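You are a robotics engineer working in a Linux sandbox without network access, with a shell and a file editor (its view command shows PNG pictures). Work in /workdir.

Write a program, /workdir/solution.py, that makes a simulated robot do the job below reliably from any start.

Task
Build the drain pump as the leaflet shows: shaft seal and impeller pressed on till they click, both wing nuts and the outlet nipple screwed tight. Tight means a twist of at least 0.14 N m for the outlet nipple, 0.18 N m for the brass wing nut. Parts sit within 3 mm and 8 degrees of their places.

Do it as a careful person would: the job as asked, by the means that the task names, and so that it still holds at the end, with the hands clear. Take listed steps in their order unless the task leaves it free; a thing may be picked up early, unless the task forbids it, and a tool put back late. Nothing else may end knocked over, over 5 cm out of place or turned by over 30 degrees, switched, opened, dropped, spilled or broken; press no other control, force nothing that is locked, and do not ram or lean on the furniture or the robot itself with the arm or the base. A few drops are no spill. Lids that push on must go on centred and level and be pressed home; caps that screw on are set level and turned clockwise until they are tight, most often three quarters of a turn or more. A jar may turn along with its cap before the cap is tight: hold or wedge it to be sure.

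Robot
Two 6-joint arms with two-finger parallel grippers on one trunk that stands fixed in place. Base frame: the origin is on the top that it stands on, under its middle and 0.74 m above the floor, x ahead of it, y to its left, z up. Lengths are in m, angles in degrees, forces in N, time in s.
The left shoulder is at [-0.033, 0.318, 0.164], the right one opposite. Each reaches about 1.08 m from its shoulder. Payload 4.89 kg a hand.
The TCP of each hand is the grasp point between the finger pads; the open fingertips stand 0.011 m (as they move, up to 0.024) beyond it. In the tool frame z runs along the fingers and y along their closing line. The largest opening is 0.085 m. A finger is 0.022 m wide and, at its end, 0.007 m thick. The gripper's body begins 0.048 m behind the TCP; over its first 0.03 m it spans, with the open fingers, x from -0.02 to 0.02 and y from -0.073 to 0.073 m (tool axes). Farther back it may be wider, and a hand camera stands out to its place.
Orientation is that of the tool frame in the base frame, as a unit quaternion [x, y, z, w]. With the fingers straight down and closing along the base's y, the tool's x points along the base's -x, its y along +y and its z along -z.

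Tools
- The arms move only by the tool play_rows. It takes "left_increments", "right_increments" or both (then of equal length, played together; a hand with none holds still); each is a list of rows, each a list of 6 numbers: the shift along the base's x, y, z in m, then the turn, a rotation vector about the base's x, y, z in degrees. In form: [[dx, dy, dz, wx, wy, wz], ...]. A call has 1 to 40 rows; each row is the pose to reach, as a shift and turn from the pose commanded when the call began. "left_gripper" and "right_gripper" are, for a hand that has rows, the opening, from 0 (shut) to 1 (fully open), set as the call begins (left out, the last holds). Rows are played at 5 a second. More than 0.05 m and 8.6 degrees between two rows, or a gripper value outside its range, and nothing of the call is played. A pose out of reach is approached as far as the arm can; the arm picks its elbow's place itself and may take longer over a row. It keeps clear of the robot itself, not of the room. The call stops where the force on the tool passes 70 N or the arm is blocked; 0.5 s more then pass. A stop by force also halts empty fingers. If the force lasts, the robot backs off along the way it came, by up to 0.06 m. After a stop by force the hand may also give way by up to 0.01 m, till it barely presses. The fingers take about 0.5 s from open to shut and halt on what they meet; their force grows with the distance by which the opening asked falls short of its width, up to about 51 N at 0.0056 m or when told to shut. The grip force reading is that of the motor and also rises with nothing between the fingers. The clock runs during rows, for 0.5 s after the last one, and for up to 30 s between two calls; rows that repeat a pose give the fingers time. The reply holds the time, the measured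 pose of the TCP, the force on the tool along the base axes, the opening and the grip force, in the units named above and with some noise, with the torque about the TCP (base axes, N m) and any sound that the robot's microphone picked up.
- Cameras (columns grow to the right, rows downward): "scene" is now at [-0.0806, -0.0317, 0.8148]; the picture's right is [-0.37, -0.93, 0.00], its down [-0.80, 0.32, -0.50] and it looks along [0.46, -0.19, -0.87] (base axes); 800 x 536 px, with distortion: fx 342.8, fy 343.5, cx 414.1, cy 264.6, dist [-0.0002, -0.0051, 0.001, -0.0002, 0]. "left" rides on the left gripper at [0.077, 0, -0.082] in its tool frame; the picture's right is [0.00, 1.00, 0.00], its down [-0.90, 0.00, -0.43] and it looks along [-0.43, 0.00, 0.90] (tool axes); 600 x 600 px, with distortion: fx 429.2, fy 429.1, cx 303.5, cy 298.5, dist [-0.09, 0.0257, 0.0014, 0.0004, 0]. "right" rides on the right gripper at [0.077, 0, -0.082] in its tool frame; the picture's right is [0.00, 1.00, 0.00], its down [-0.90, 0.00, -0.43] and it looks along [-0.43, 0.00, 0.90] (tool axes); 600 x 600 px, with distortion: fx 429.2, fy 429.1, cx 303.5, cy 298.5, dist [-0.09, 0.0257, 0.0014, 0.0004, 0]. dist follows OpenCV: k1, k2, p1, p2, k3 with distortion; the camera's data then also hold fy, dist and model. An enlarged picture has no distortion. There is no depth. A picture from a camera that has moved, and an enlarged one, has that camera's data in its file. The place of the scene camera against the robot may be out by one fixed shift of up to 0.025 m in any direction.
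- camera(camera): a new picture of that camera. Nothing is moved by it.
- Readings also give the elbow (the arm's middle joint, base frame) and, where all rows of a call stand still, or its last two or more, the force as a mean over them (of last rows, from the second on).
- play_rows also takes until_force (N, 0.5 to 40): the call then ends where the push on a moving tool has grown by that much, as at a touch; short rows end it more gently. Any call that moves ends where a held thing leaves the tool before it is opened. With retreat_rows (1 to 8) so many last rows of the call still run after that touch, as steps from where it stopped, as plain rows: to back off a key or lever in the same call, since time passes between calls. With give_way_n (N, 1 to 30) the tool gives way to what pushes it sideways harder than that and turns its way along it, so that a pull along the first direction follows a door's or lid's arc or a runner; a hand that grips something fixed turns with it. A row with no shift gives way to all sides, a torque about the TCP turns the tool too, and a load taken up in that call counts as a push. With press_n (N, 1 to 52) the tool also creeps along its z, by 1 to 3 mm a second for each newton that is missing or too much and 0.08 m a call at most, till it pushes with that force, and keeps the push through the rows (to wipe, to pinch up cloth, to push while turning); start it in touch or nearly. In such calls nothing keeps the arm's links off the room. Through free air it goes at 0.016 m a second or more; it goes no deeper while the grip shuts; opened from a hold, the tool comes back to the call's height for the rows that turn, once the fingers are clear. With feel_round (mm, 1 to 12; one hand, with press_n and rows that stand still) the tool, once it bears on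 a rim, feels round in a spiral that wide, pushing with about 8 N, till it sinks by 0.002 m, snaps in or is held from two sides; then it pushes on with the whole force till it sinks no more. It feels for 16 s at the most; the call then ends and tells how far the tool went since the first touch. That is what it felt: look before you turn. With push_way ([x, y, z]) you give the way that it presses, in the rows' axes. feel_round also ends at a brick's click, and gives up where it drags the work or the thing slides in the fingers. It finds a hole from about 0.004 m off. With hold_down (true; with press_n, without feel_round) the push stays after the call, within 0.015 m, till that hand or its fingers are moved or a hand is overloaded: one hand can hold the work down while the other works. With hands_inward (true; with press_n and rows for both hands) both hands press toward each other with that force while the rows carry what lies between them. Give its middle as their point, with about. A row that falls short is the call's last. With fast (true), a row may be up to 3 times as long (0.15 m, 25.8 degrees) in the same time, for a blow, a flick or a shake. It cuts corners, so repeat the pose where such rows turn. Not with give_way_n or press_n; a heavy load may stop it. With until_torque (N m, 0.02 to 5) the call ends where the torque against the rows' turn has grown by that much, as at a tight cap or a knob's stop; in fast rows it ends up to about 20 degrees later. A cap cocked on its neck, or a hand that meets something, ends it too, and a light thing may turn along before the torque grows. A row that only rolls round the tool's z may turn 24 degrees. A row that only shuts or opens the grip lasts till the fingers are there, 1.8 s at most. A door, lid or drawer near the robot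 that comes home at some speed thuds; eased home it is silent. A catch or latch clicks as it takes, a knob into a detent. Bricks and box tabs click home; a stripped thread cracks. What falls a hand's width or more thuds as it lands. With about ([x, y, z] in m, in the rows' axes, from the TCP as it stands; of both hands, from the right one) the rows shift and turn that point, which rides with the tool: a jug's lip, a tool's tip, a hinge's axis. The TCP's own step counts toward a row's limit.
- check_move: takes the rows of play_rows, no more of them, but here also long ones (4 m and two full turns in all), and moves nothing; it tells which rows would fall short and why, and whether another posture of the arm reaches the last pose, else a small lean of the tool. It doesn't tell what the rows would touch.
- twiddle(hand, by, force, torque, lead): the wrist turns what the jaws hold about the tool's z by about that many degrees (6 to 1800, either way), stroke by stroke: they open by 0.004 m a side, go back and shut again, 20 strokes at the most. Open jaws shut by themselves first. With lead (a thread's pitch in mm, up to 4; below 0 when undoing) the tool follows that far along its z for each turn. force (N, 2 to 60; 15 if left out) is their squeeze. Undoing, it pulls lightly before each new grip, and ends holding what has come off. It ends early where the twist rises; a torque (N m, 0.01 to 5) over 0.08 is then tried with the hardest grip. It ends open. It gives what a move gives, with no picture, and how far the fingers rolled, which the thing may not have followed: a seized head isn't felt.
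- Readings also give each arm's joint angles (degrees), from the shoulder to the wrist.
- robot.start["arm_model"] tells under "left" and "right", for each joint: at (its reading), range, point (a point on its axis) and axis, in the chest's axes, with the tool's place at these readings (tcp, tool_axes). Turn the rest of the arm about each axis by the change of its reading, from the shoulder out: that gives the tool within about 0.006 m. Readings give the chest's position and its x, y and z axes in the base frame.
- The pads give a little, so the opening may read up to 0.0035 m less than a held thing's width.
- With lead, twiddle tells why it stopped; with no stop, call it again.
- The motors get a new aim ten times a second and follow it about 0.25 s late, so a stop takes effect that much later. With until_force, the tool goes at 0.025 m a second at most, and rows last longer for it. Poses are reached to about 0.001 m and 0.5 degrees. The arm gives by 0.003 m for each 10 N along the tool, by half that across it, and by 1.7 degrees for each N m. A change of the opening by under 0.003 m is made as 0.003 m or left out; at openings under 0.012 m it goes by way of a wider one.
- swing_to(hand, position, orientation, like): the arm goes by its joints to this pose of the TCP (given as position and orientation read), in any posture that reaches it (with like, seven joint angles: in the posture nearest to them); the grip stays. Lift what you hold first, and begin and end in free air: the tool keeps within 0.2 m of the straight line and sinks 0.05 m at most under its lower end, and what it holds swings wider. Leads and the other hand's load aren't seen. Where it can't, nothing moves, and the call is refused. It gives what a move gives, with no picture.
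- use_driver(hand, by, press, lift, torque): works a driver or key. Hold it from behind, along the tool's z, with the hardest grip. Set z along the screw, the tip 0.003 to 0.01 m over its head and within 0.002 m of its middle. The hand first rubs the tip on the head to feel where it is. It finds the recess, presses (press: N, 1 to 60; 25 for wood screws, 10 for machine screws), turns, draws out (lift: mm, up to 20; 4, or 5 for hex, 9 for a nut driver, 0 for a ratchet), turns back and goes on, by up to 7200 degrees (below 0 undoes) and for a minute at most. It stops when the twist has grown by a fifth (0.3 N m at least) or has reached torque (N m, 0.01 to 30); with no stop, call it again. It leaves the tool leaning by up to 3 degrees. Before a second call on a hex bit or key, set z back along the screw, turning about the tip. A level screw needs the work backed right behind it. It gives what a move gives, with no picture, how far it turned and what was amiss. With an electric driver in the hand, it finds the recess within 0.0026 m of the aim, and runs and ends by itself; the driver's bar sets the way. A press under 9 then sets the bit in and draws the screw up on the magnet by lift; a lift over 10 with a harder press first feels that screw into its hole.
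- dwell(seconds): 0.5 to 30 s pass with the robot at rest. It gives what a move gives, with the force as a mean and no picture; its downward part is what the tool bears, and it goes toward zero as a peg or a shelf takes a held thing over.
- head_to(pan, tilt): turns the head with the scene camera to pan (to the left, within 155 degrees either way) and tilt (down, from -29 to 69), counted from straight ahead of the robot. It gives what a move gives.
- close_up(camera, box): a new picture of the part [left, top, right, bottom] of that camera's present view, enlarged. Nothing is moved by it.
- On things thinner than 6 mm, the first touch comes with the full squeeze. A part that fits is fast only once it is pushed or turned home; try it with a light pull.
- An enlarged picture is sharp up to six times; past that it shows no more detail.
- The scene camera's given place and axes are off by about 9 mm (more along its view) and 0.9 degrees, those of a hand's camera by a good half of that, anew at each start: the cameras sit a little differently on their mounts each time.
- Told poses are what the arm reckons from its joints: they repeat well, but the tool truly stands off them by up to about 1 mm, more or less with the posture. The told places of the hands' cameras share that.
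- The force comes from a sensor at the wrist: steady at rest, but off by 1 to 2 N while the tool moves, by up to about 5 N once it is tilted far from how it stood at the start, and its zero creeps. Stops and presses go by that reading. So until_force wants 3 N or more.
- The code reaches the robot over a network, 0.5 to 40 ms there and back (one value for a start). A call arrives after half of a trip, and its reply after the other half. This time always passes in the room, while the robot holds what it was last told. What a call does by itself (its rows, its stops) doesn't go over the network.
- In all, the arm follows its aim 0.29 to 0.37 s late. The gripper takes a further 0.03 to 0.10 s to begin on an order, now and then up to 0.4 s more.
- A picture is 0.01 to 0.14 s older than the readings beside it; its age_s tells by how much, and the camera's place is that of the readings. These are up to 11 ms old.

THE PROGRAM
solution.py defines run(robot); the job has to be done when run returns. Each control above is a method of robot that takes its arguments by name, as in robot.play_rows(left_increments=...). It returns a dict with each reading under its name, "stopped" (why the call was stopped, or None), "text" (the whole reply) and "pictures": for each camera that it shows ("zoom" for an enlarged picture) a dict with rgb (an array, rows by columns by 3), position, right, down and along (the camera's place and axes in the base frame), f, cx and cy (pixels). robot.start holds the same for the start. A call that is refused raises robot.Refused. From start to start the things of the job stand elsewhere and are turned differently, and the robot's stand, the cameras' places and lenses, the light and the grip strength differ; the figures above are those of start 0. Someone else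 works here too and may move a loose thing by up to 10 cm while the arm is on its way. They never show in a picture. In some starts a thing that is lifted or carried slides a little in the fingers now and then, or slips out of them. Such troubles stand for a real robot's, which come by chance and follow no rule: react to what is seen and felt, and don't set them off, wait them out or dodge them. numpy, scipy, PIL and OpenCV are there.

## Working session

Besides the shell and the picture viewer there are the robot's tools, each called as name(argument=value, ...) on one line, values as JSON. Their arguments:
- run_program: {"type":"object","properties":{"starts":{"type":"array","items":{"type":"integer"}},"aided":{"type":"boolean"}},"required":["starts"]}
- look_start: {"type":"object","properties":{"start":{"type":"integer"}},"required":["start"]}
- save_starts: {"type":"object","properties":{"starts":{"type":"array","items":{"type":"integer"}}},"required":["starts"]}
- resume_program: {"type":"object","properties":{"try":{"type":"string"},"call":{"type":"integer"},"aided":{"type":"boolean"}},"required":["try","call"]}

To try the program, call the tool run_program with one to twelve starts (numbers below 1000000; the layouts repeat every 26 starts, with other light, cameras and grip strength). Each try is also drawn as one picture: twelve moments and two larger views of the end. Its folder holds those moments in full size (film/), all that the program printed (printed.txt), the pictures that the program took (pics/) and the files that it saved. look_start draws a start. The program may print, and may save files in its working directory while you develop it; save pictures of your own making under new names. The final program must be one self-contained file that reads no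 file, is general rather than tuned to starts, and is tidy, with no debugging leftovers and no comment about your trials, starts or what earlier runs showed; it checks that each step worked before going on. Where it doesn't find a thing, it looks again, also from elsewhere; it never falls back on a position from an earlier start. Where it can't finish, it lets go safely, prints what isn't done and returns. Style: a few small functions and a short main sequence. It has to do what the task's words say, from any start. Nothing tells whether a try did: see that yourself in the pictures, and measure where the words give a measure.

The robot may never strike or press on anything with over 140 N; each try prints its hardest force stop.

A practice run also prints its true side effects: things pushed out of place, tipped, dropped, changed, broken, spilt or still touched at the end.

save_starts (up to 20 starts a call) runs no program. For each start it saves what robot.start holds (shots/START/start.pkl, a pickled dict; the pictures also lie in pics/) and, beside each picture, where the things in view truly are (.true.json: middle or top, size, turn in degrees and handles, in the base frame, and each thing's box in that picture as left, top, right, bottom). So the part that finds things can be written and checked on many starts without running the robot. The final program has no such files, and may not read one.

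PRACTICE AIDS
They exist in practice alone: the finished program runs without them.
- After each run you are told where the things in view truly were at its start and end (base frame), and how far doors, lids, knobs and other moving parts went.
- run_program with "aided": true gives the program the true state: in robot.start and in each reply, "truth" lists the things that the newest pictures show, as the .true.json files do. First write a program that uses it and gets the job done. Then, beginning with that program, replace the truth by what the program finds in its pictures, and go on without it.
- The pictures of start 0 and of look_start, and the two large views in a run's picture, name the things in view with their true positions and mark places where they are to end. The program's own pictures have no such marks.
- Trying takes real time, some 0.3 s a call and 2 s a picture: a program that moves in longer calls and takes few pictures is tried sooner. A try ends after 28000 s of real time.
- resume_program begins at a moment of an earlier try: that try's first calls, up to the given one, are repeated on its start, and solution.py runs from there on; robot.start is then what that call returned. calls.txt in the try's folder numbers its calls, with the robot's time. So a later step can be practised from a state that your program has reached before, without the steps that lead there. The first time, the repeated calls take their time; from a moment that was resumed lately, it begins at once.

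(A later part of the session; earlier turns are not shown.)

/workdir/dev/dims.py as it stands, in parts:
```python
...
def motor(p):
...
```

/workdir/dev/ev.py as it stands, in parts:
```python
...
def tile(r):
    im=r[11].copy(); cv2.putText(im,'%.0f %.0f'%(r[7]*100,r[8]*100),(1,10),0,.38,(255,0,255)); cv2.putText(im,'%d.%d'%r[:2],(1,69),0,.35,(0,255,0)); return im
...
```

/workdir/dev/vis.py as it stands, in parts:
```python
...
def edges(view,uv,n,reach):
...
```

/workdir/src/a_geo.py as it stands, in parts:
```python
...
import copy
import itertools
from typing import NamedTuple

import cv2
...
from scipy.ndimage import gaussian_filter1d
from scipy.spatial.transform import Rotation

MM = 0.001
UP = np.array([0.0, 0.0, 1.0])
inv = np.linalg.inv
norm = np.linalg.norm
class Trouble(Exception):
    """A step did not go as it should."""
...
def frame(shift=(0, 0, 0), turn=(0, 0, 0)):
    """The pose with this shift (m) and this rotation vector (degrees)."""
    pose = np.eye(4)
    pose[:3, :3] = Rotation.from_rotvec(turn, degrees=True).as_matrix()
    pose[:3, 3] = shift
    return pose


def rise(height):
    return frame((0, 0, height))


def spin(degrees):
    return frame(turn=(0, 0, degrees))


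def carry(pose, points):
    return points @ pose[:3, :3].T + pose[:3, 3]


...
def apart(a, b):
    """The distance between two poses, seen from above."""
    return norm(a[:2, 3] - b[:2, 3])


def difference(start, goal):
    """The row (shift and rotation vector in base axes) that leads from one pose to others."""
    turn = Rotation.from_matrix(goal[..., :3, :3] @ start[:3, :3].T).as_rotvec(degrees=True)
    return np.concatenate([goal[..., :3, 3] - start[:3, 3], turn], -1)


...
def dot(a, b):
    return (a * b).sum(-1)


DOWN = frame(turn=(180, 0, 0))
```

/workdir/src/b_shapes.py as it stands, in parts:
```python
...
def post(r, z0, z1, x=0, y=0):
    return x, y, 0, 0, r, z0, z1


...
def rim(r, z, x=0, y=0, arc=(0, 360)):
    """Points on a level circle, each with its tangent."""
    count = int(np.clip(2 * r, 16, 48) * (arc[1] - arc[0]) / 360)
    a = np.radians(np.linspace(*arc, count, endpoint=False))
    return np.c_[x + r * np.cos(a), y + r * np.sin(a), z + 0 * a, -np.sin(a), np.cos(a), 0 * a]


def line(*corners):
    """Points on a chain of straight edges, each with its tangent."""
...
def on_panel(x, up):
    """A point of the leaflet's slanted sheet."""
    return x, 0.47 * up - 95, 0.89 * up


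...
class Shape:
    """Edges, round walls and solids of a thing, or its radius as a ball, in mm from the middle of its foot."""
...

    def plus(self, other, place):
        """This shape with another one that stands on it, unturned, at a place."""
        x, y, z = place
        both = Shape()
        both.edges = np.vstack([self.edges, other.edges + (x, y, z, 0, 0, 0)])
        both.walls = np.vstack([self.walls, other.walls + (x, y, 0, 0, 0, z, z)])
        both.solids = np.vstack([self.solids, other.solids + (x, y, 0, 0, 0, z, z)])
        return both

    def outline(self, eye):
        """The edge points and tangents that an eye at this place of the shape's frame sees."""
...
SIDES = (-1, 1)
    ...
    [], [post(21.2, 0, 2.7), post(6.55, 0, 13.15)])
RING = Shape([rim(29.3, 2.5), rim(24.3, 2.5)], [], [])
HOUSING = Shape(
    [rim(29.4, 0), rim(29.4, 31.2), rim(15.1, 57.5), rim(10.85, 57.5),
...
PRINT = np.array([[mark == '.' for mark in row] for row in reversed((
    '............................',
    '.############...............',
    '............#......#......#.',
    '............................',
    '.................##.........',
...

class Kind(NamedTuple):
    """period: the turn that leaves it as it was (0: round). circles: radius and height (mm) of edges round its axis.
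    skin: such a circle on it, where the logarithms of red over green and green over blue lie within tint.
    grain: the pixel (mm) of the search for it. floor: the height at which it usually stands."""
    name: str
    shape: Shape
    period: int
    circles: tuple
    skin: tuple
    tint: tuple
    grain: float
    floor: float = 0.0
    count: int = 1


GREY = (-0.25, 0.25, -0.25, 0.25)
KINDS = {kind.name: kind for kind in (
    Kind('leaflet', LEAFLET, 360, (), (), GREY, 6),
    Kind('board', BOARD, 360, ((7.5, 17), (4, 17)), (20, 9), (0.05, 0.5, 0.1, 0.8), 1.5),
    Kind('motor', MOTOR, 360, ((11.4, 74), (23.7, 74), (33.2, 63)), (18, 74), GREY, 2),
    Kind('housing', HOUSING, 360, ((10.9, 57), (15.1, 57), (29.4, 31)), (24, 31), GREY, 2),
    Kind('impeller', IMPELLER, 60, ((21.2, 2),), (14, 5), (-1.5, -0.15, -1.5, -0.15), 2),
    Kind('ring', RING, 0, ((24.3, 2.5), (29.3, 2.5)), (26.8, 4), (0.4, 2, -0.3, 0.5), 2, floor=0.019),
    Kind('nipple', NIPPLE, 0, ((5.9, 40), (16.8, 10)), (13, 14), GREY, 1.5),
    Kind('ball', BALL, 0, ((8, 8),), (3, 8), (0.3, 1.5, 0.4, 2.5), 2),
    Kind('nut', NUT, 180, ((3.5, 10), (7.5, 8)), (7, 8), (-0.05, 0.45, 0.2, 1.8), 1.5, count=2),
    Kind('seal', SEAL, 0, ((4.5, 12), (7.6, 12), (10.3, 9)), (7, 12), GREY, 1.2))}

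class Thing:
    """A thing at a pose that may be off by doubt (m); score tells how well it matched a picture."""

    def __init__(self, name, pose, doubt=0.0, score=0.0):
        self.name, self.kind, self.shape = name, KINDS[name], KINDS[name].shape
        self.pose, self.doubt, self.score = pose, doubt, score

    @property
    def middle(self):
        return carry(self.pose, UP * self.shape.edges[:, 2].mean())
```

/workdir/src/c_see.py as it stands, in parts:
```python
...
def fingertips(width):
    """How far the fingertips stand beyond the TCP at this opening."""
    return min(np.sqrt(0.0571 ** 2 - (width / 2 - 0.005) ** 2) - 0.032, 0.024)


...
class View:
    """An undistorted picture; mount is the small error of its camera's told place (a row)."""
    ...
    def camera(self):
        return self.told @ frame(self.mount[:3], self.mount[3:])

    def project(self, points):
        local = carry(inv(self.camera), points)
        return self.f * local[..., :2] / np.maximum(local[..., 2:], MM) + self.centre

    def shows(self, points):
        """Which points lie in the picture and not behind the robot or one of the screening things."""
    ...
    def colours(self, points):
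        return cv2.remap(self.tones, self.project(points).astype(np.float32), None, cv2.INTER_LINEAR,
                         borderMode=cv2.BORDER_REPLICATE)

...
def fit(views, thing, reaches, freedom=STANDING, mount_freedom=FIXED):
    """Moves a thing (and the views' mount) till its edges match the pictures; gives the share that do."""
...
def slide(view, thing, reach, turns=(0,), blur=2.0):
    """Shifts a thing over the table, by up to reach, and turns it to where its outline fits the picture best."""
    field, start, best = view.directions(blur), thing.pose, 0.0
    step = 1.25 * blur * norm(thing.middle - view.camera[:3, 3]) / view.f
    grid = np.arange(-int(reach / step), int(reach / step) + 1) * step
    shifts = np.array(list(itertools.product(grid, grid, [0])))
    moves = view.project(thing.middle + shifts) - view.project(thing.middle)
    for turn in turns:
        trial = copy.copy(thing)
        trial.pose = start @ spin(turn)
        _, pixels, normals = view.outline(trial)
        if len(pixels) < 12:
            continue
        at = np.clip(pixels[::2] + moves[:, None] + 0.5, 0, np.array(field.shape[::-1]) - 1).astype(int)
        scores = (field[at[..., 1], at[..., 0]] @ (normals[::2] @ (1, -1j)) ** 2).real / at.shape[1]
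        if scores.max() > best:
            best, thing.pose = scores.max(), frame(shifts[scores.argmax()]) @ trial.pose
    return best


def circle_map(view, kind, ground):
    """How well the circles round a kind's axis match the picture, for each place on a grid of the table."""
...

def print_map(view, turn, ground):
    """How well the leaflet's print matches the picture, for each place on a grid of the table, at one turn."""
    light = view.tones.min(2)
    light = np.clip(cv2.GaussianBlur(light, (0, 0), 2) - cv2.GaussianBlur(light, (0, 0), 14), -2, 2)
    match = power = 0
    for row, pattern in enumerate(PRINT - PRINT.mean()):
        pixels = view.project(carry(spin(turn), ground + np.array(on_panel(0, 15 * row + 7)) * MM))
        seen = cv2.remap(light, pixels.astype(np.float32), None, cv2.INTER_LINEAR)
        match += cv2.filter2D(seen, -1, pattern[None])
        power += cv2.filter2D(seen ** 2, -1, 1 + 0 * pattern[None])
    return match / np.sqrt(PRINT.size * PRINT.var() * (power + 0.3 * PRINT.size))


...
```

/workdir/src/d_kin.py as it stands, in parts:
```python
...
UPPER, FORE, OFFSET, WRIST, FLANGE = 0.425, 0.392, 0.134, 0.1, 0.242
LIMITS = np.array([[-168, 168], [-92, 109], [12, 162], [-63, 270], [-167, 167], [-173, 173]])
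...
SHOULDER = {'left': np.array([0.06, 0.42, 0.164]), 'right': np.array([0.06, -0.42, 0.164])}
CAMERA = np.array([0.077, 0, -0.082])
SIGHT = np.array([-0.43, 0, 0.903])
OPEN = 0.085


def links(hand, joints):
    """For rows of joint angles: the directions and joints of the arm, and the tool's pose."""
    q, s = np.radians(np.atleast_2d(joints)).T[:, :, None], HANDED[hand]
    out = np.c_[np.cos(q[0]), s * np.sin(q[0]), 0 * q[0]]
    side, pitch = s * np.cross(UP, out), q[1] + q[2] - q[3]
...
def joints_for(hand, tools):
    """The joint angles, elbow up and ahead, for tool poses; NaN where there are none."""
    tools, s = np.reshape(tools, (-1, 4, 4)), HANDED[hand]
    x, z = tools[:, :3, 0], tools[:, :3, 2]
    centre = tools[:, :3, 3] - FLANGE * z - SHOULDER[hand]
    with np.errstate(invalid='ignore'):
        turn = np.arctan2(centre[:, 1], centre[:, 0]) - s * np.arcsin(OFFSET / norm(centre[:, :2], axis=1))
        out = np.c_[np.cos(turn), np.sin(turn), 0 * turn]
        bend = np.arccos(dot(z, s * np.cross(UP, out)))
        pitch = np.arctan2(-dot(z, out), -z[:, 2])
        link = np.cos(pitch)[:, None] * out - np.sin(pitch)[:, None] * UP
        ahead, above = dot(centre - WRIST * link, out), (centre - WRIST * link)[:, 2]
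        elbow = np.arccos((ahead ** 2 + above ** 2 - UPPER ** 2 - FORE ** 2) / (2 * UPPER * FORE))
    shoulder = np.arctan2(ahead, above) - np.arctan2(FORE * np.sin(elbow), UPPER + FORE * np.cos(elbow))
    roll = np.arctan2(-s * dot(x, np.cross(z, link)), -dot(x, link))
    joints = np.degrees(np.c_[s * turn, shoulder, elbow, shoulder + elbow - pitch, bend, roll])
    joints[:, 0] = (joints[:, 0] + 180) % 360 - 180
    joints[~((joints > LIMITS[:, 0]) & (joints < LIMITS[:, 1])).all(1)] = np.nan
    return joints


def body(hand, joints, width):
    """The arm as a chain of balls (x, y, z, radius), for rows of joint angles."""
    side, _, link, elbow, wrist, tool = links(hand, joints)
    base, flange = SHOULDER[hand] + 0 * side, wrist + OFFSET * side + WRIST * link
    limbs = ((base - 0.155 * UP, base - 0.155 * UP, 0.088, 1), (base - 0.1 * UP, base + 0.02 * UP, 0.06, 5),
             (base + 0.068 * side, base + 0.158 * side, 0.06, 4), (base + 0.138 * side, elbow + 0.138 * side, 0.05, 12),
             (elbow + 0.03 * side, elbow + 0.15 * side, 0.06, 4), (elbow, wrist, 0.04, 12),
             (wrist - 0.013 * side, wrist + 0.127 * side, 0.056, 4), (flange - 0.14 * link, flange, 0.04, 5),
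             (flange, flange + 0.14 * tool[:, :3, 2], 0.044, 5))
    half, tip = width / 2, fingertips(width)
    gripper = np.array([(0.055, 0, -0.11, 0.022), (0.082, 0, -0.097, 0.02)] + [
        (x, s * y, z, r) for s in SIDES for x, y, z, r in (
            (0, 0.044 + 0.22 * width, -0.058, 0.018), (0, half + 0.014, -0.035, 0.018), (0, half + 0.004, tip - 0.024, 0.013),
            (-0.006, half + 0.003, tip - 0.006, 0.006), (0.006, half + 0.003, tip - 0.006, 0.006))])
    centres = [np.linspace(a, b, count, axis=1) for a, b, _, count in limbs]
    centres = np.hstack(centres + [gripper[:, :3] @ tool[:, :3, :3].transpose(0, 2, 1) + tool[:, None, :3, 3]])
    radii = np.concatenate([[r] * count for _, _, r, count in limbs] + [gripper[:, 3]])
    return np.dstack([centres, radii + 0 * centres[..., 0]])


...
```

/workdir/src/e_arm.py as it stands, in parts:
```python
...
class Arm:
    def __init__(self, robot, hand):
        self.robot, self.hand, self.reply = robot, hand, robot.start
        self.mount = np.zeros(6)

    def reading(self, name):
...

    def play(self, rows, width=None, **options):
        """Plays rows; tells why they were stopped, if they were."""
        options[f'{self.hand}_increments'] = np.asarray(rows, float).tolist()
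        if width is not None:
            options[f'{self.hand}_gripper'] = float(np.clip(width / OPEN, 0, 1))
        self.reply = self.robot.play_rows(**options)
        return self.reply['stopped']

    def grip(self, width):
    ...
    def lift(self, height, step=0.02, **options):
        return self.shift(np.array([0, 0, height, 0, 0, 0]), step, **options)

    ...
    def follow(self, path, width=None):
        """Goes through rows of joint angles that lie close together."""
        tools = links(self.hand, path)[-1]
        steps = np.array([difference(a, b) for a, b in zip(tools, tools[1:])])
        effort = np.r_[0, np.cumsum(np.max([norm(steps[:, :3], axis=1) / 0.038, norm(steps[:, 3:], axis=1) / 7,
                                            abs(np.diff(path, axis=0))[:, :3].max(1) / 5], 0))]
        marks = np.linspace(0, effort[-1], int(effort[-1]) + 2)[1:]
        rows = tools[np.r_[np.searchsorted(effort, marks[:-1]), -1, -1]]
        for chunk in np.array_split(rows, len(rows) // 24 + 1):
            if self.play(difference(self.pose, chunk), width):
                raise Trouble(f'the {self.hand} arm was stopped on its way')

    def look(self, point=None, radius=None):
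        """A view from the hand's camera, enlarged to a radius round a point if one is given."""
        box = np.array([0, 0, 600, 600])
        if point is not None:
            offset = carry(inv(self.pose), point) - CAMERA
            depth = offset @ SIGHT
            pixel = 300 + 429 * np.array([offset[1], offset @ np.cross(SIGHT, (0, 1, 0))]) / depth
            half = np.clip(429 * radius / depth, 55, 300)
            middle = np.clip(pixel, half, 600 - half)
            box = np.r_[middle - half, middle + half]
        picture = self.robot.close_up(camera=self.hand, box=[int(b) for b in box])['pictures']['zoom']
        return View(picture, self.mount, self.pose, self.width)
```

```bash
cd /workdir && python3 - <<'EOF'
s=open('src/b_shapes.py').read()
a=s.index("PRINT = "); b=s.index("class Kind(")
s=s[:a]+'''PRINT = np.array([[mark == '.' for mark in row] for row in reversed("""
............................
###########.................
............#......#........
......#.....##.....#........
.......................#....
..###....##.....##.....##...
.####..####...........###...
..###...#####.####..........
........#####...#..#........
.....##............##.....#.
..##............#......#....
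..##.....##.....##.....##...
..###....##.....##.....##...
..###....##......###...##...
.................###........
.....##...........#####.....
.....####.........#####.....
.....####.........#####.....
....#####.........#####.....
....######........#####.....""".split())], np.float32)


'''+s[b:]
s=s.replace('''    @property
    def middle(self):
        return carry(self.pose, UP * self.shape.edges[:, 2].mean())
''','''    @property
    def middle(self):
        return carry(self.pose, UP * self.shape.edges[:, 2].mean())

    @property
    def balls(self):
        """Points on its edges, as balls without size."""
        return np.pad(carry(self.pose, self.shape.edges[::4, :3]), ((0, 0), (0, 1)))

    def at(self, pose):
        twin = copy.copy(self)
        twin.pose = pose
        return twin
''')
s=s.replace('''        self.name, self.kind, self.shape = name, KINDS[name], KINDS[name].shape
''','''        self.name, self.kind, self.shape = name, KINDS[name], KINDS[name].shape
''')
s=s.replace("RING = Shape([rim(29.3, 2.5), rim(24.3, 2.5)], [], [])","""RING = Shape([rim(29.3, 2.5), rim(24.3, 2.5)], [],
             [post(2.5, 0, 2, *carry(spin(a), np.array([26.8, 0, 0]))[:2]) for a in range(0, 360, 30)])""")
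open('src/b_shapes.py','w').write(s)

s=open('src/d_kin.py').read()
s=s[:s.index('def body(')]+'''def posture(turn, roll, radius, height):
    """Joint angles that hold the fingers straight down at this distance from the arm's foot."""
    joints = joints_for('right', frame((SHOULDER['right'][0] + radius, SHOULDER['right'][1], height)) @ DOWN)[0]
    return np.r_[turn, joints[1:5], roll]


def body(hand, joints, width=OPEN, load=NOTHING):
    """The arm as a chain of balls (x, y, z, radius) for rows of joint angles, and its load (balls in tool axes)."""
    side, _, link, elbow, wrist, tool = links(hand, joints)
    base, flange = SHOULDER[hand] + 0 * side, wrist + OFFSET * side + WRIST * link
    limbs = ((base - 0.155 * UP, base - 0.155 * UP, 0.088, 1), (base - 0.1 * UP, base + 0.02 * UP, 0.06, 5),
             (base + 0.068 * side, base + 0.158 * side, 0.06, 4), (base + 0.138 * side, elbow + 0.138 * side, 0.05, 12),
             (elbow + 0.03 * side, elbow + 0.15 * side, 0.06, 4), (elbow, wrist, 0.04, 12),
             (wrist - 0.013 * side, wrist + 0.127 * side, 0.056, 4), (flange - 0.14 * link, flange, 0.04, 5),
             (flange, flange + 0.14 * tool[:, :3, 2], 0.044, 5))
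    half, tip = width / 2, fingertips(width)
    finger = ((0, 0.044 + 0.22 * width, -0.058, 0.018), (0, half + 0.014, -0.035, 0.018), (0, half + 0.004, tip - 0.024, 0.013),
              (-0.006, half + 0.003, tip - 0.006, 0.006), (0.006, half + 0.003, tip - 0.006, 0.006))
    gripper = np.vstack([(0.055, 0, -0.11, 0.022), (0.082, 0, -0.097, 0.02),
                         *((x, s * y, z, r) for x, y, z, r in finger for s in SIDES), load])
    centres = [np.linspace(a, b, count, axis=1) for a, b, _, count in limbs]
    centres = np.hstack(centres + [gripper[:, :3] @ tool[:, :3, :3].transpose(0, 2, 1) + tool[:, None, :3, 3]])
    radii = np.concatenate([[r] * count for _, _, r, count in limbs] + [gripper[:, 3]])
    return np.dstack([centres, radii + 0 * centres[..., 0]])
'''
s=s.replace('''OPEN = 0.085
''','''OPEN = 0.085
NOTHING = np.zeros((0, 4))
MAST = np.vstack([np.linspace((0, 0, 0.1, 0.02), (-0.17, 0, 0.78, 0.02), 30),
                  np.linspace((-0.095, 0, 0.11, 0.022), (0.045, 0, 0.11, 0.022), 8),
                  np.linspace((0, 0, 0, 0.052), (0, 0, 0.08, 0.04), 4)])
FIRST_SHOULDER, FIRST_UPPER, FIRST_ELBOW, FIRST_WRIST, FIRST_PAD = 6, 10, 22, 38, 58
''')
s=s.replace('''    joints[~((joints > LIMITS[:, 0]) & (joints < LIMITS[:, 1])).all(1)] = np.nan''','''    joints[~((joints > LIMITS[:, 0]) & (joints < LIMITS[:, 1])).all(1) | (dot(centre, out) < 0.12)] = np.nan''')
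open('src/d_kin.py','w').write(s)

s=open('src/e_arm.py').read()
s=s.replace('''        self.mount = np.zeros(6)
''','''        self.mount, self.calibrated, self.clicks = np.zeros(6), False, 0
        self.held, self.hold = None, None
        self.first_turn = self.joints[0]
''')
s=s.replace('''    def play(self''','''    @property
    def load(self):
        return NOTHING if self.held is None else self.held.at(self.hold).balls

    @property
    def balls(self):
        return body(self.hand, self.joints, self.width, self.load)[0]

    def play(self''')
s=s.replace('''        return self.reply['stopped']
''','''        self.clicks += bool(re.search('heard:.*(snap|click)', self.reply['text']))
        if self.held:
            self.held.pose = self.pose @ self.hold
        return self.reply['stopped']
''')
a=s.index('    def look(')
s=s[:a]+'''    def zoom(self, point=None, radius=None):
        """A picture from the hand's camera, enlarged to a radius round a point if one is given."""
        box = np.array([0, 0, 600, 600])
        if point is not None:
            offset = carry(inv(self.pose), point) - CAMERA
            depth = offset @ SIGHT
            pixel = 300 + 429 * np.array([offset[1], offset @ np.cross(SIGHT, (0, 1, 0))]) / depth
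            half = np.clip(429 * radius / depth, 55, 300)
            middle = np.clip(pixel, half, 600 - half)
            box = np.r_[middle - half, middle + half]
        return self.robot.close_up(camera=self.hand, box=[int(b) for b in box])['pictures']['zoom']
'''
s=s.replace("raise Trouble(f'the {self.hand} arm was stopped on its way')","raise Trouble(f'the {self.hand} arm was stopped on its way: {self.reply[\"stopped\"]}')")
open('src/e_arm.py','w').write(s)
s=open('src/a_geo.py').read()
s=s.replace("import itertools\n","import itertools\nimport re\n").replace("from scipy.spatial.transform","from scipy.sparse.csgraph import dijkstra\nfrom scipy.spatial import ConvexHull\nfrom scipy.spatial.distance import cdist\nfrom scipy.spatial.transform")
open('src/a_geo.py','w').write(s)
EOF
cat > src/f_plan.py <<'EOF'

# ---------------------------------------------------------------- keeping clear of everything

TRANSIT = 0.2
HEAD_DOUBT, HAND_DOUBT, CLOSE_DOUBT = 0.05, 0.012, 0.002
GROUND = np.array(list(itertools.product(np.arange(-0.4, 0.9, 0.03), np.arange(-0.9, 0.9, 0.03), [0])))


class Bench:
    """The two arms, and what is known of the things on the table."""

    def __init__(self, robot):
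        self.robot, self.builder, self.helper = robot, Arm(robot, 'right'), Arm(robot, 'left')
        self.things, self.pump = [], None
        self.loose = {name: kind.count for name, kind in KINDS.items()}
        self.glances = np.zeros(len(GROUND))

    def other(self, arm):
        return self.helper if arm is self.builder else self.builder

    def named(self, name):
        return [thing for thing in self.things if thing.name == name]

    def locked(self, arm):
        """The builder's shoulder sweeps low enough to hit the motor, so it may not turn till that is located."""
        return arm is self.builder and not any(thing.doubt < HEAD_DOUBT for thing in self.named('motor') + [arm.held]
                                               if thing and thing.name == 'motor') and not self.helper.held

    def look(self, arm, point=None, radius=None):
        balls = np.vstack([MAST, arm.balls[:FIRST_WRIST], self.other(arm).balls])
        return View(arm.zoom(point, radius), arm.mount, balls, arm.pose, arm.width)


def thing_gaps(thing, balls):
    """The gap between each ball and a thing, whose solids count as reaching down to the table."""
    x, y, half_x, half_y, r, _, top = thing.shape.solids.T
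    u, v, w = np.moveaxis(carry(inv(thing.pose), balls[..., :3]), -1, 0)[..., None]
    flat = np.hypot(np.maximum(abs(u - x) - half_x, 0), np.maximum(abs(v - y) - half_y, 0)) - r - thing.doubt
    return np.hypot(np.maximum(flat, 0), np.maximum(w - top, 0)).min(-1) - balls[..., 3]


def ball_gaps(balls, others):
    """The gap between each ball and the nearest of the others."""
    gaps = cdist(balls.reshape(-1, 4)[:, :3], others[:, :3]) - others[:, 3]
    return gaps.min(1).reshape(balls.shape[:-1]) - balls[..., 3]


def leeway(balls, things, spare=()):
    """The room that each ball of an arm has beyond its margin to the mast, its own arm, the table and the things.

    The pads and the load may touch the things in spare."""
    gaps = ball_gaps(balls, MAST) - 0.012
    outer, inner = balls[:, FIRST_WRIST:, None], balls[:, None, :FIRST_ELBOW]
    own = norm(outer[..., :3] - inner[..., :3], axis=3) - outer[..., 3] - inner[..., 3] - 0.03
    gaps[:, FIRST_WRIST:] = np.minimum(gaps[:, FIRST_WRIST:], own.min(2))
    part = slice(FIRST_SHOULDER, FIRST_PAD)
    gaps[:, part] = np.minimum(gaps[:, part], balls[:, part, 2] - balls[:, part, 3])
    for thing in things:
        part = slice(FIRST_SHOULDER, FIRST_PAD if thing in spare else None)
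        gaps[:, part] = np.minimum(gaps[:, part], thing_gaps(thing, balls[:, part]) - 0.005)
    return gaps


def between(start, goal):
    return np.linspace(start, goal, int((abs(goal - start) / (1.5, 1.5, 1.5, 3, 3, 5)).max()) + 2)


def route(bench, arm, goal, width):
    """Rows of joint angles that lead an arm to a goal at transit height or above, clear of everything."""
    start, other = arm.joints, bench.other(arm).balls

    def room(joints):
        balls = body(arm.hand, joints, width, arm.load)
        gaps = np.minimum(leeway(balls, bench.things), ball_gaps(balls, other) - 0.03)
        return np.c_[gaps, links(arm.hand, joints)[-1][:, 2, 3] - TRANSIT + 0.01]

    least = np.minimum(room([start, goal]).min(0), 0) - 0.5 * MM
    ends = links(arm.hand, [start, goal])[-1]
    nodes = np.vstack([start, goal, joints_for(arm.hand, [rise(up) @ end for end in ends for up in (0.07, 0.15, 0.23)])] + [
        posture(turn, roll, radius, height) for turn in (start[0], goal[0]) for roll in (start[5], goal[5])
        for radius, height in ((0.27, 0.3), (0.3, 0.42), (0.38, 0.25), (0.45, 0.42), (0.55, 0.3), (0.65, 0.42))])
    nodes = nodes[(room(nodes) > least).all(1)]
    costs, checked = cdist(*[nodes * (1, 1, 1, 0.5, 0.5, 0.5)] * 2, 'chebyshev') + 5, set()
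    while True:
        lengths, before = dijkstra(costs, indices=1, return_predecessors=True)
        if np.isinf(lengths[0]):
            raise Trouble(f'the {arm.hand} arm has no free way')
        legs = [(0, before[0])]
        while legs[-1][1] != 1:
            legs.append((legs[-1][1], before[legs[-1][1]]))
        for i, j in legs:
            if (i, j) not in checked and not (room(between(nodes[i], nodes[j])) > least).all():
                costs[i, j] = costs[j, i] = np.inf
                break
            checked.add((i, j))
        else:
            return np.vstack([between(nodes[i], nodes[j]) for i, j in legs])


def backed(pose, height=TRANSIT):
    """A tool pose drawn back along the fingers till it is at least so high."""
    return pose @ rise(max(height - pose[2, 3], 0) / pose[2, 2])


def travel(bench, arm, goal, width=None):
    """Takes the tool to a pose: back to transit height, across, and in along the fingers."""
    step = difference(arm.pose, goal)
    if norm(step[:2]) > 0.02 or norm(step[3:]) > 20 or abs(joints_for(arm.hand, goal)[0, 5] - arm.joints[5]) > 30:
        if arm.pose[2, 3] < TRANSIT - 0.005 and arm.line(backed(arm.pose), 0.03):
            raise Trouble(f'the {arm.hand} hand was stopped on its way up')
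        way_in = joints_for(arm.hand, [backed(goal, height) for height in np.linspace(TRANSIT, 0, 21)])
        arm.follow(np.vstack([route(bench, arm, way_in[0], width or arm.width), way_in]), width)
    elif arm.line(goal, 0.03, width=width):
        raise Trouble(f'the {arm.hand} hand met something')


def waiting_places(bench, arm):
    """Joint angles at which an arm may wait, with their costs: as it stands, or drawn in and turned aside."""
    now, places = arm.joints, [(0.0, arm.joints)]
    for way in SIDES:
        turns = np.arange(now[0], now[0] + way if bench.locked(arm) else way * 150, way * 3.0)
        joints = np.reshape([posture(turn, 0, 0.33, 0.42) for turn in turns], (-1, 6))
        balls = body(arm.hand, joints, arm.width, arm.load)
        gaps = leeway(balls, bench.things)
        swept = np.logical_and.accumulate((gaps >= np.minimum(gaps[:1], 0))[:, :FIRST_UPPER + 2].all(1))
        clear = swept & (gaps[:, FIRST_UPPER + 2:].min(1) > 0) & (ball_gaps(balls, bench.other(arm).balls).min(1) > 0.03)
        outward = np.maximum(min(arm.first_turn, -75 if arm is bench.builder else 0) - turns, 0)
        places += list(zip(0.3 + abs(turns - now[0]) / 300 + outward / 40, joints))[:swept.sum()][::1] and [
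            place for k, place in enumerate(zip(0.3 + abs(turns - now[0]) / 300 + outward / 40, joints)) if clear[k] and k % 5 == 0]
    return places


class Plan(NamedTuple):
    cost: float
    arm: Arm
    poses: np.ndarray
    wait: np.ndarray


def choose(bench, arm, options, costs=0, width=OPEN, load=NOTHING, spare=()):
    """The cheapest option (a row of tool poses) that an arm can take, with the other arm's waiting place; or None."""
    options, other = np.array(options), bench.other(arm)
    joints = joints_for(arm.hand, options).reshape(len(options), -1, 6)
    costs = costs + (abs(joints[:, 0] - arm.joints) / (200, 200, 200, 400, 400, 400)).max(1) + 0 * joints.sum((1, 2))
    if bench.locked(arm):
        costs[abs(joints[..., 0] - arm.joints[0]).max(1) > 2] = np.nan
    order, places = np.argsort(costs)[:np.isfinite(costs).sum()], None
    for batch in (order[k:k + 36] for k in range(0, len(order), 36)):
        balls = body(arm.hand, joints[batch].reshape(-1, 6), width, load)
        room = leeway(balls, bench.things, spare).reshape(len(batch), -1).min(1)
        if room.max() < 0:
            continue
        batch, balls, room = batch[room >= 0], balls.reshape(len(batch), -1, 4)[room >= 0], room[room >= 0]
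        places, plans = places or waiting_places(bench, other), []
        for cost, wait in places:
            there = body(other.hand, wait, other.width, other.load)[0]
            low, high = (ball_gaps(balls, part).min(1) - 0.03 for part in np.split(there, [FIRST_UPPER + 4]))
            tight = 60 * np.maximum(0.015 - np.minimum(room, low), 0) + 8 * np.maximum(0.15 - high, 0)
            totals = np.where(np.minimum(low, high) > 0, costs[batch] + cost + tight, np.inf)
            plans.append(Plan(totals.min(), arm, options[batch[totals.argmin()]], wait))
        best = min(plans, key=lambda plan: plan.cost)
        if np.isfinite(best.cost):
            return best
    return None


def make_way(bench, plan):
    """Sends the other arm to the plan's waiting place."""
    other = bench.other(plan.arm)
    if abs(plan.wait - other.joints).max() > 1:
        travel(bench, other, links(other.hand, plan.wait)[-1][0])


def wake(arm):
    """Lifts a hand over everything, and unfolds an arm that stands bent over backward."""
    if arm.lift(0.39 - arm.pose[2, 3]):
        raise Trouble(f'the {arm.hand} hand could not rise')
    if not abs(joints_for(arm.hand, arm.pose)[0] - arm.joints).max() < 5:
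        joints = posture(arm.joints[0], arm.joints[5], 0.25, 0.42)
        pose = links(arm.hand, joints)[-1][0]
        arm.reply = arm.robot.swing_to(hand=arm.hand, position=pose[:3, 3].tolist(), like=np.insert(joints, 2, 0).tolist(),
                                       orientation=Rotation.from_matrix(pose[:3, :3]).as_quat().tolist())
EOF
python3 - <<'EOF'
s=open('/workdir/src/f_plan.py').read()
a=s.index("        places += list(zip(0.3"); b=s.index("    return places")
s=s[:a]+'''        clear &= np.arange(len(turns)) % 5 == 0
        places += zip((0.3 + abs(turns - now[0]) / 300 + outward / 40)[clear], joints[clear])
'''+s[b:]
a=s.index("        return arm is self.builder and not any("); b=s.index("    def look(")
s=s[:a]+'''        motors = self.named('motor') + [a.held for a in (self.builder, self.helper) if a.held and a.held.name == 'motor']
        return arm is self.builder and not any(motor.doubt < HEAD_DOUBT for motor in motors)

'''+s[b:]
open('/workdir/src/f_plan.py','w').write(s)

s=open('/workdir/src/c_see.py').read()
s=s.replace('''        trial = copy.copy(thing)
        trial.pose = start @ spin(turn)
''','''        trial = thing.at(start @ spin(turn))
''')
s=s[:s.index('def print_map(')]+'''def print_map(view, light, pose, ground):
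    """How well the leaflet's print matches the picture, for each place on a grid in the axes of a pose."""
    match = power = 0
    for row, pattern in enumerate(PRINT - PRINT.mean()):
        pixels = view.project(carry(pose, ground + np.array(on_panel(7, 15 * row + 7)) * MM))
        seen = cv2.remap(light, pixels.astype(np.float32), None, cv2.INTER_LINEAR)
        match += cv2.filter2D(seen, -1, pattern[None])
        power += cv2.filter2D(seen ** 2, -1, 1 + 0 * pattern[None])
    return match / np.sqrt(PRINT.size * PRINT.var() * (power + 0.3 * PRINT.size))


def leaflet_in(view, guess=None):
    """The leaflet where its print matches a picture best, anywhere or near a guess; None if it doesn't."""
    start, reach, turns = (guess.pose, 6, range(-8, 9, 2)) if guess else (frame(), 45, range(0, 360, 5))
    grain = 0.015 * view.f / norm(start[:3, 3] + 0.13 * UP - view.camera[:3, 3])
    light = view.tones.min(2)
    light = np.clip(cv2.GaussianBlur(light, (0, 0), 0.3 * grain) - cv2.GaussianBlur(light, (0, 0), 2 * grain), -2, 2)
    ground = np.dstack(np.meshgrid(np.arange(-reach - 14, reach + 15), np.arange(-reach, reach + 1), [0])) * 0.015
    scores = np.array([print_map(view, light, start @ spin(turn), ground)[:, 14:-14] for turn in turns])
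    turn, *place = np.unravel_index(scores.argmax(), scores.shape)
    leaflet = Thing('leaflet', start @ spin(turns[turn]) @ frame(ground[:, 14:][tuple(place)]), score=scores.max())
    return leaflet if leaflet.score > 0.22 and fit([view], leaflet, (10, 8, 6, 4, 4), (0.02, 0.02, 0, 0, 0, 5)) > 0.3 else None


def tinted(view, thing):
    """Whether the picture has the thing's colour at its place."""
    radius, height = thing.kind.skin
    spots = np.array([rim(8, 0)[:, :3] * part * radius / 8 + height * UP for part in (0.8, 1, 1.2)]) * MM
    tints = -2 * np.diff(np.log(view.colours(carry(thing.pose, spots))))
    low, high = np.reshape(thing.kind.tint, (2, 2)).T
    return ((low < tints) & (tints < high)).all(2).mean() > (0.7 if thing.kind.tint is GREY else 0.25)


def matches(view, thing, reach, turns=None):
    """Fits a thing that lies within reach, at any turn if none are given; tells whether it is there."""
    kind, pixel = thing.kind, norm(thing.middle - view.camera[:3, 3]) / view.f
    if turns is None:
        turns = np.arange(0, kind.period or 1, min(np.degrees(4 * kind.grain * MM / thing.shape.radius), 10))
    slide(view, thing, reach, turns, blur=max(round(kind.grain * MM / pixel), 1.5))
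    share = fit([view], thing, np.array([2, 1.4, 1, 1]) * kind.grain)
    shown = view.shows(carry(thing.pose, thing.shape.edges[:, :3])).mean()
    thing.score = np.sqrt(share * slide(view, thing, 0, blur=1.5) * min(shown / 0.8, 1))
    return thing.score > kind.needs and tinted(view, thing)


def sightings(view, kind, area):
    """The things of a kind that a picture shows within an area of the table (two corners)."""
    ground = np.dstack(np.meshgrid(*(np.arange(low, high, kind.grain * MM) for low, high in np.transpose(area)), [0]))
    scores = circle_map(view, kind, ground)
    peaks = (scores == cv2.dilate(scores, np.ones((9, 9)))) & (scores > 0.3)
    things = [Thing(kind, frame(place + UP * kind.floor)) for place in ground[peaks][np.argsort(-scores[peaks])[:150]]]
    things = itertools.compress(things, view.shows(np.reshape([thing.middle for thing in things], (-1, 3))))
    things = itertools.islice((thing for thing in things if tinted(view, thing)), 2 + 2 * kind.count)
    return sorted((thing for thing in things if matches(view, thing, 2 * kind.grain * MM)), key=lambda thing: -thing.score)
'''
s=s.replace("Thing('leaflet', start","Thing(KINDS['leaflet'], start")
open('/workdir/src/c_see.py','w').write(s)
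s=open('/workdir/src/b_shapes.py').read()
s=s.replace('''    def __init__(self, name, pose, doubt=0.0, score=0.0):
        self.name, self.kind, self.shape = name, KINDS[name], KINDS[name].shape
''','''    def __init__(self, kind, pose, doubt=0.0, score=0.0):
        self.kind, self.name, self.shape = kind, kind.name, kind.shape
''')
s=s.replace('''    def plus(self''','''    @property
    def radius(self):
        return norm(self.edges[:, :2], axis=1).max()

    def plus(self''')
s=s.replace("    grain: float\n","    grain: float\n    needs: float\n").replace("floor: the height at which it usually stands.","needs: the least score of a match. floor: its usual height.")
for n,v in (('GREY, 6','0'),('0.8), 1.5','0.52'),('(18, 74), GREY, 2','0.44'),('(24, 31), GREY, 2','0.5'),('-0.15), 2','0.45'),('0.5), 2','0.45'),('(13, 14), GREY, 1.5','0.5'),('2.5), 2','0.62'),('1.8), 1.5','0.45'),('GREY, 1.2','0.52')):
    assert s.count(n)==1,n
    s=s.replace(n,n+', '+v)
open('/workdir/src/b_shapes.py','w').write(s)
EOF
cat > src/g_find.py <<'EOF'

# ---------------------------------------------------------------- finding the things

def enter(bench, found):
    """Notes a thing that was seen, unless it is known better already."""
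    known = [thing for thing in bench.named(found.name) if thing is not bench.pump or found.kind is thing.kind]
    near = min(known, key=lambda thing: apart(thing.pose, found.pose), default=None)
    if near and apart(near.pose, found.pose) < 0.025 + 1.5 * abs(near.doubt - found.doubt):
        better = (found.doubt, -found.score) < (near.doubt, -near.score)
    elif len(known) < bench.loose[found.name]:
        return bench.things.append(found)
    else:
        near = min(known, key=lambda thing: thing.score, default=None)
        better = near and found.score > near.score and found.doubt <= near.doubt
    if better:
        near.pose, near.doubt, near.score = found.pose, found.doubt, found.score


def notice(bench, view, doubt):
    """Notes all the things that a wide view shows."""
    eye = view.camera[:3, 3]
    shown = view.shows(GROUND) & (norm(GROUND - eye, axis=1) < 1.55 * eye[2])
    bench.glances += shown * (1 if doubt < HEAD_DOUBT else 0.2)
    if shown.sum() < 10:
        return
    area = np.array([GROUND[shown].min(0) - 0.03, GROUND[shown].max(0) + 0.03])[:, :2]
    for kind in KINDS.values():
        if kind.name == 'motor' and bench.pump:
            kind = bench.pump.kind
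        if not (kind.circles and bench.loose[kind.name]):
            continue
        for thing in sightings(view, kind, area):
            foot = np.r_[thing.pose[:3, 3], 0]
            if kind.name in ('ring', 'ball') or all(thing_gaps(other, foot) > 0 for other in view.screens):
                view.screens.append(thing.at(thing.pose))
                thing.doubt = doubt
                enter(bench, thing)


def look_with_head(bench, pan):
    """Searches the table with the head's camera."""
    bench.robot.head_to(pan=pan, tilt=69)
    balls = np.vstack([MAST, bench.builder.balls, bench.helper.balls])
    boxes = [(0, 0, 800, 536)] + [(x, y, x + 330, y + 260) for x in (110, 360) for y in (70, 276)]
    views = [View(bench.robot.close_up(camera='scene', box=list(box))['pictures']['zoom'], np.zeros(6), balls) for box in boxes]
    leaflet = leaflet_in(views[0], *bench.named('leaflet'))
    for view in views[1:]:
        view.screens = [leaflet.at(leaflet.pose)] if leaflet else []
        notice(bench, view, HEAD_DOUBT)
    if leaflet:
        leaflet.doubt = HEAD_DOUBT
        enter(bench, leaflet)


def look_with_hand(bench, arm):
    """Searches what a hand's camera shows."""
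    view = bench.look(arm)
    for known in bench.named('leaflet'):
        leaflet = known.doubt > HAND_DOUBT and len(view.outline(known)[0]) > 60 and leaflet_in(view, known)
        if leaflet:
            known.pose, known.doubt = leaflet.pose, HAND_DOUBT
        view.screens.append(Thing(known.kind, known.pose))
    notice(bench, view, HAND_DOUBT)


def viewpoint(bench, arm, thing, distance, avoid=()):
    """A plan to point a hand's camera at a thing, from another side than the poses in avoid."""
    yaws = [yaw for yaw in range(0, 360, 15)
            if all(norm(difference(pose, spin(yaw) @ DOWN)[3:]) > 65 for pose in avoid)]
    tilts, aim = (0, 15, -15, 30, -28), frame(-CAMERA - SIGHT * distance)
    options = [frame(thing.middle) @ spin(yaw) @ DOWN @ frame(turn=(0, -tilt, 0)) @ aim for yaw in yaws for tilt in tilts]
    sight = np.pad(CAMERA + np.arange(0.05, distance - 0.06, 0.02)[:, None] * SIGHT, ((0, 0), (0, 1)))
    return yaws and choose(bench, arm, [[backed(pose), pose] for pose in options], np.tile(np.abs(tilts), len(yaws)) / 30,
                           arm.width if arm.held else OPEN, np.vstack([sight, arm.load]), [thing])


def go(bench, plan, pose, width=None):
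    make_way(bench, plan)
    travel(bench, plan.arm, pose, None if plan.arm.held else width)


def visit(bench, thing):
    """Searches round a thing's supposed place with the hand that gets there best."""
    for distance in (0.42, 0.33, 0.5):
        plans = [viewpoint(bench, arm, thing, distance) for arm in (bench.builder, bench.helper)]
        plans = [(plan.cost + (plan.arm is bench.helper), k) + (plan,) for k, plan in enumerate(plans) if plan]
        if plans:
            plan = min(plans)[-1]
            go(bench, plan, plan.poses[-1], OPEN)
            return look_with_hand(bench, plan.arm)


def missing(bench):
    return [name for name, count in bench.loose.items() if name not in ('leaflet', 'board') and len(bench.named(name)) < count]


def survey(bench, hint=None):
    """Looks about, first near the hint, till every part is found and has been seen from a hand."""
    for _ in range(40):
        vague = sorted((t for t in bench.things if t.doubt > HAND_DOUBT), key=lambda t: t.name not in ('motor', 'leaflet'))
        if vague and 'motor' not in missing(bench):
            visit(bench, vague[0])
            if vague[0].doubt > HAND_DOUBT and vague[0].name == 'leaflet':
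                vague[0].doubt = HAND_DOUBT
            elif vague[0].doubt > HAND_DOUBT:
                bench.things.remove(vague[0])
        elif missing(bench):
            anchors = [hint] if hint is not None else [thing.pose[:3, 3] for thing in bench.things] + [(0.3, -0.2, 0)]
            balls = np.pad(GROUND + 0.02 * UP, ((0, 0), (0, 1)))
            taken = np.min([ball_gaps(balls, np.vstack([MAST, bench.builder.balls[:1], bench.helper.balls[:1]]))]
                           + [thing_gaps(thing, balls) for thing in bench.named('leaflet')], 0) < 0.01
            spot = GROUND[(bench.glances + 6 * cdist(GROUND, anchors).min(1) + 99 * taken).argmin()]
            visit(bench, Thing(KINDS['ball'], frame(spot)))
            bench.glances += 0.5 * (norm(GROUND - spot, axis=1) < 0.07)
        else:
            return
    raise Trouble('found no ' + ' or '.join(missing(bench)))


def lose(bench, thing):
    """Forgets where a thing was, and searches for it again."""
    if thing in bench.things:
        bench.things.remove(thing)
    bench.glances[:] = 0
    survey(bench, thing.pose[:3, 3] * (1, 1, 0))
EOF
```

```text
(no output)
```

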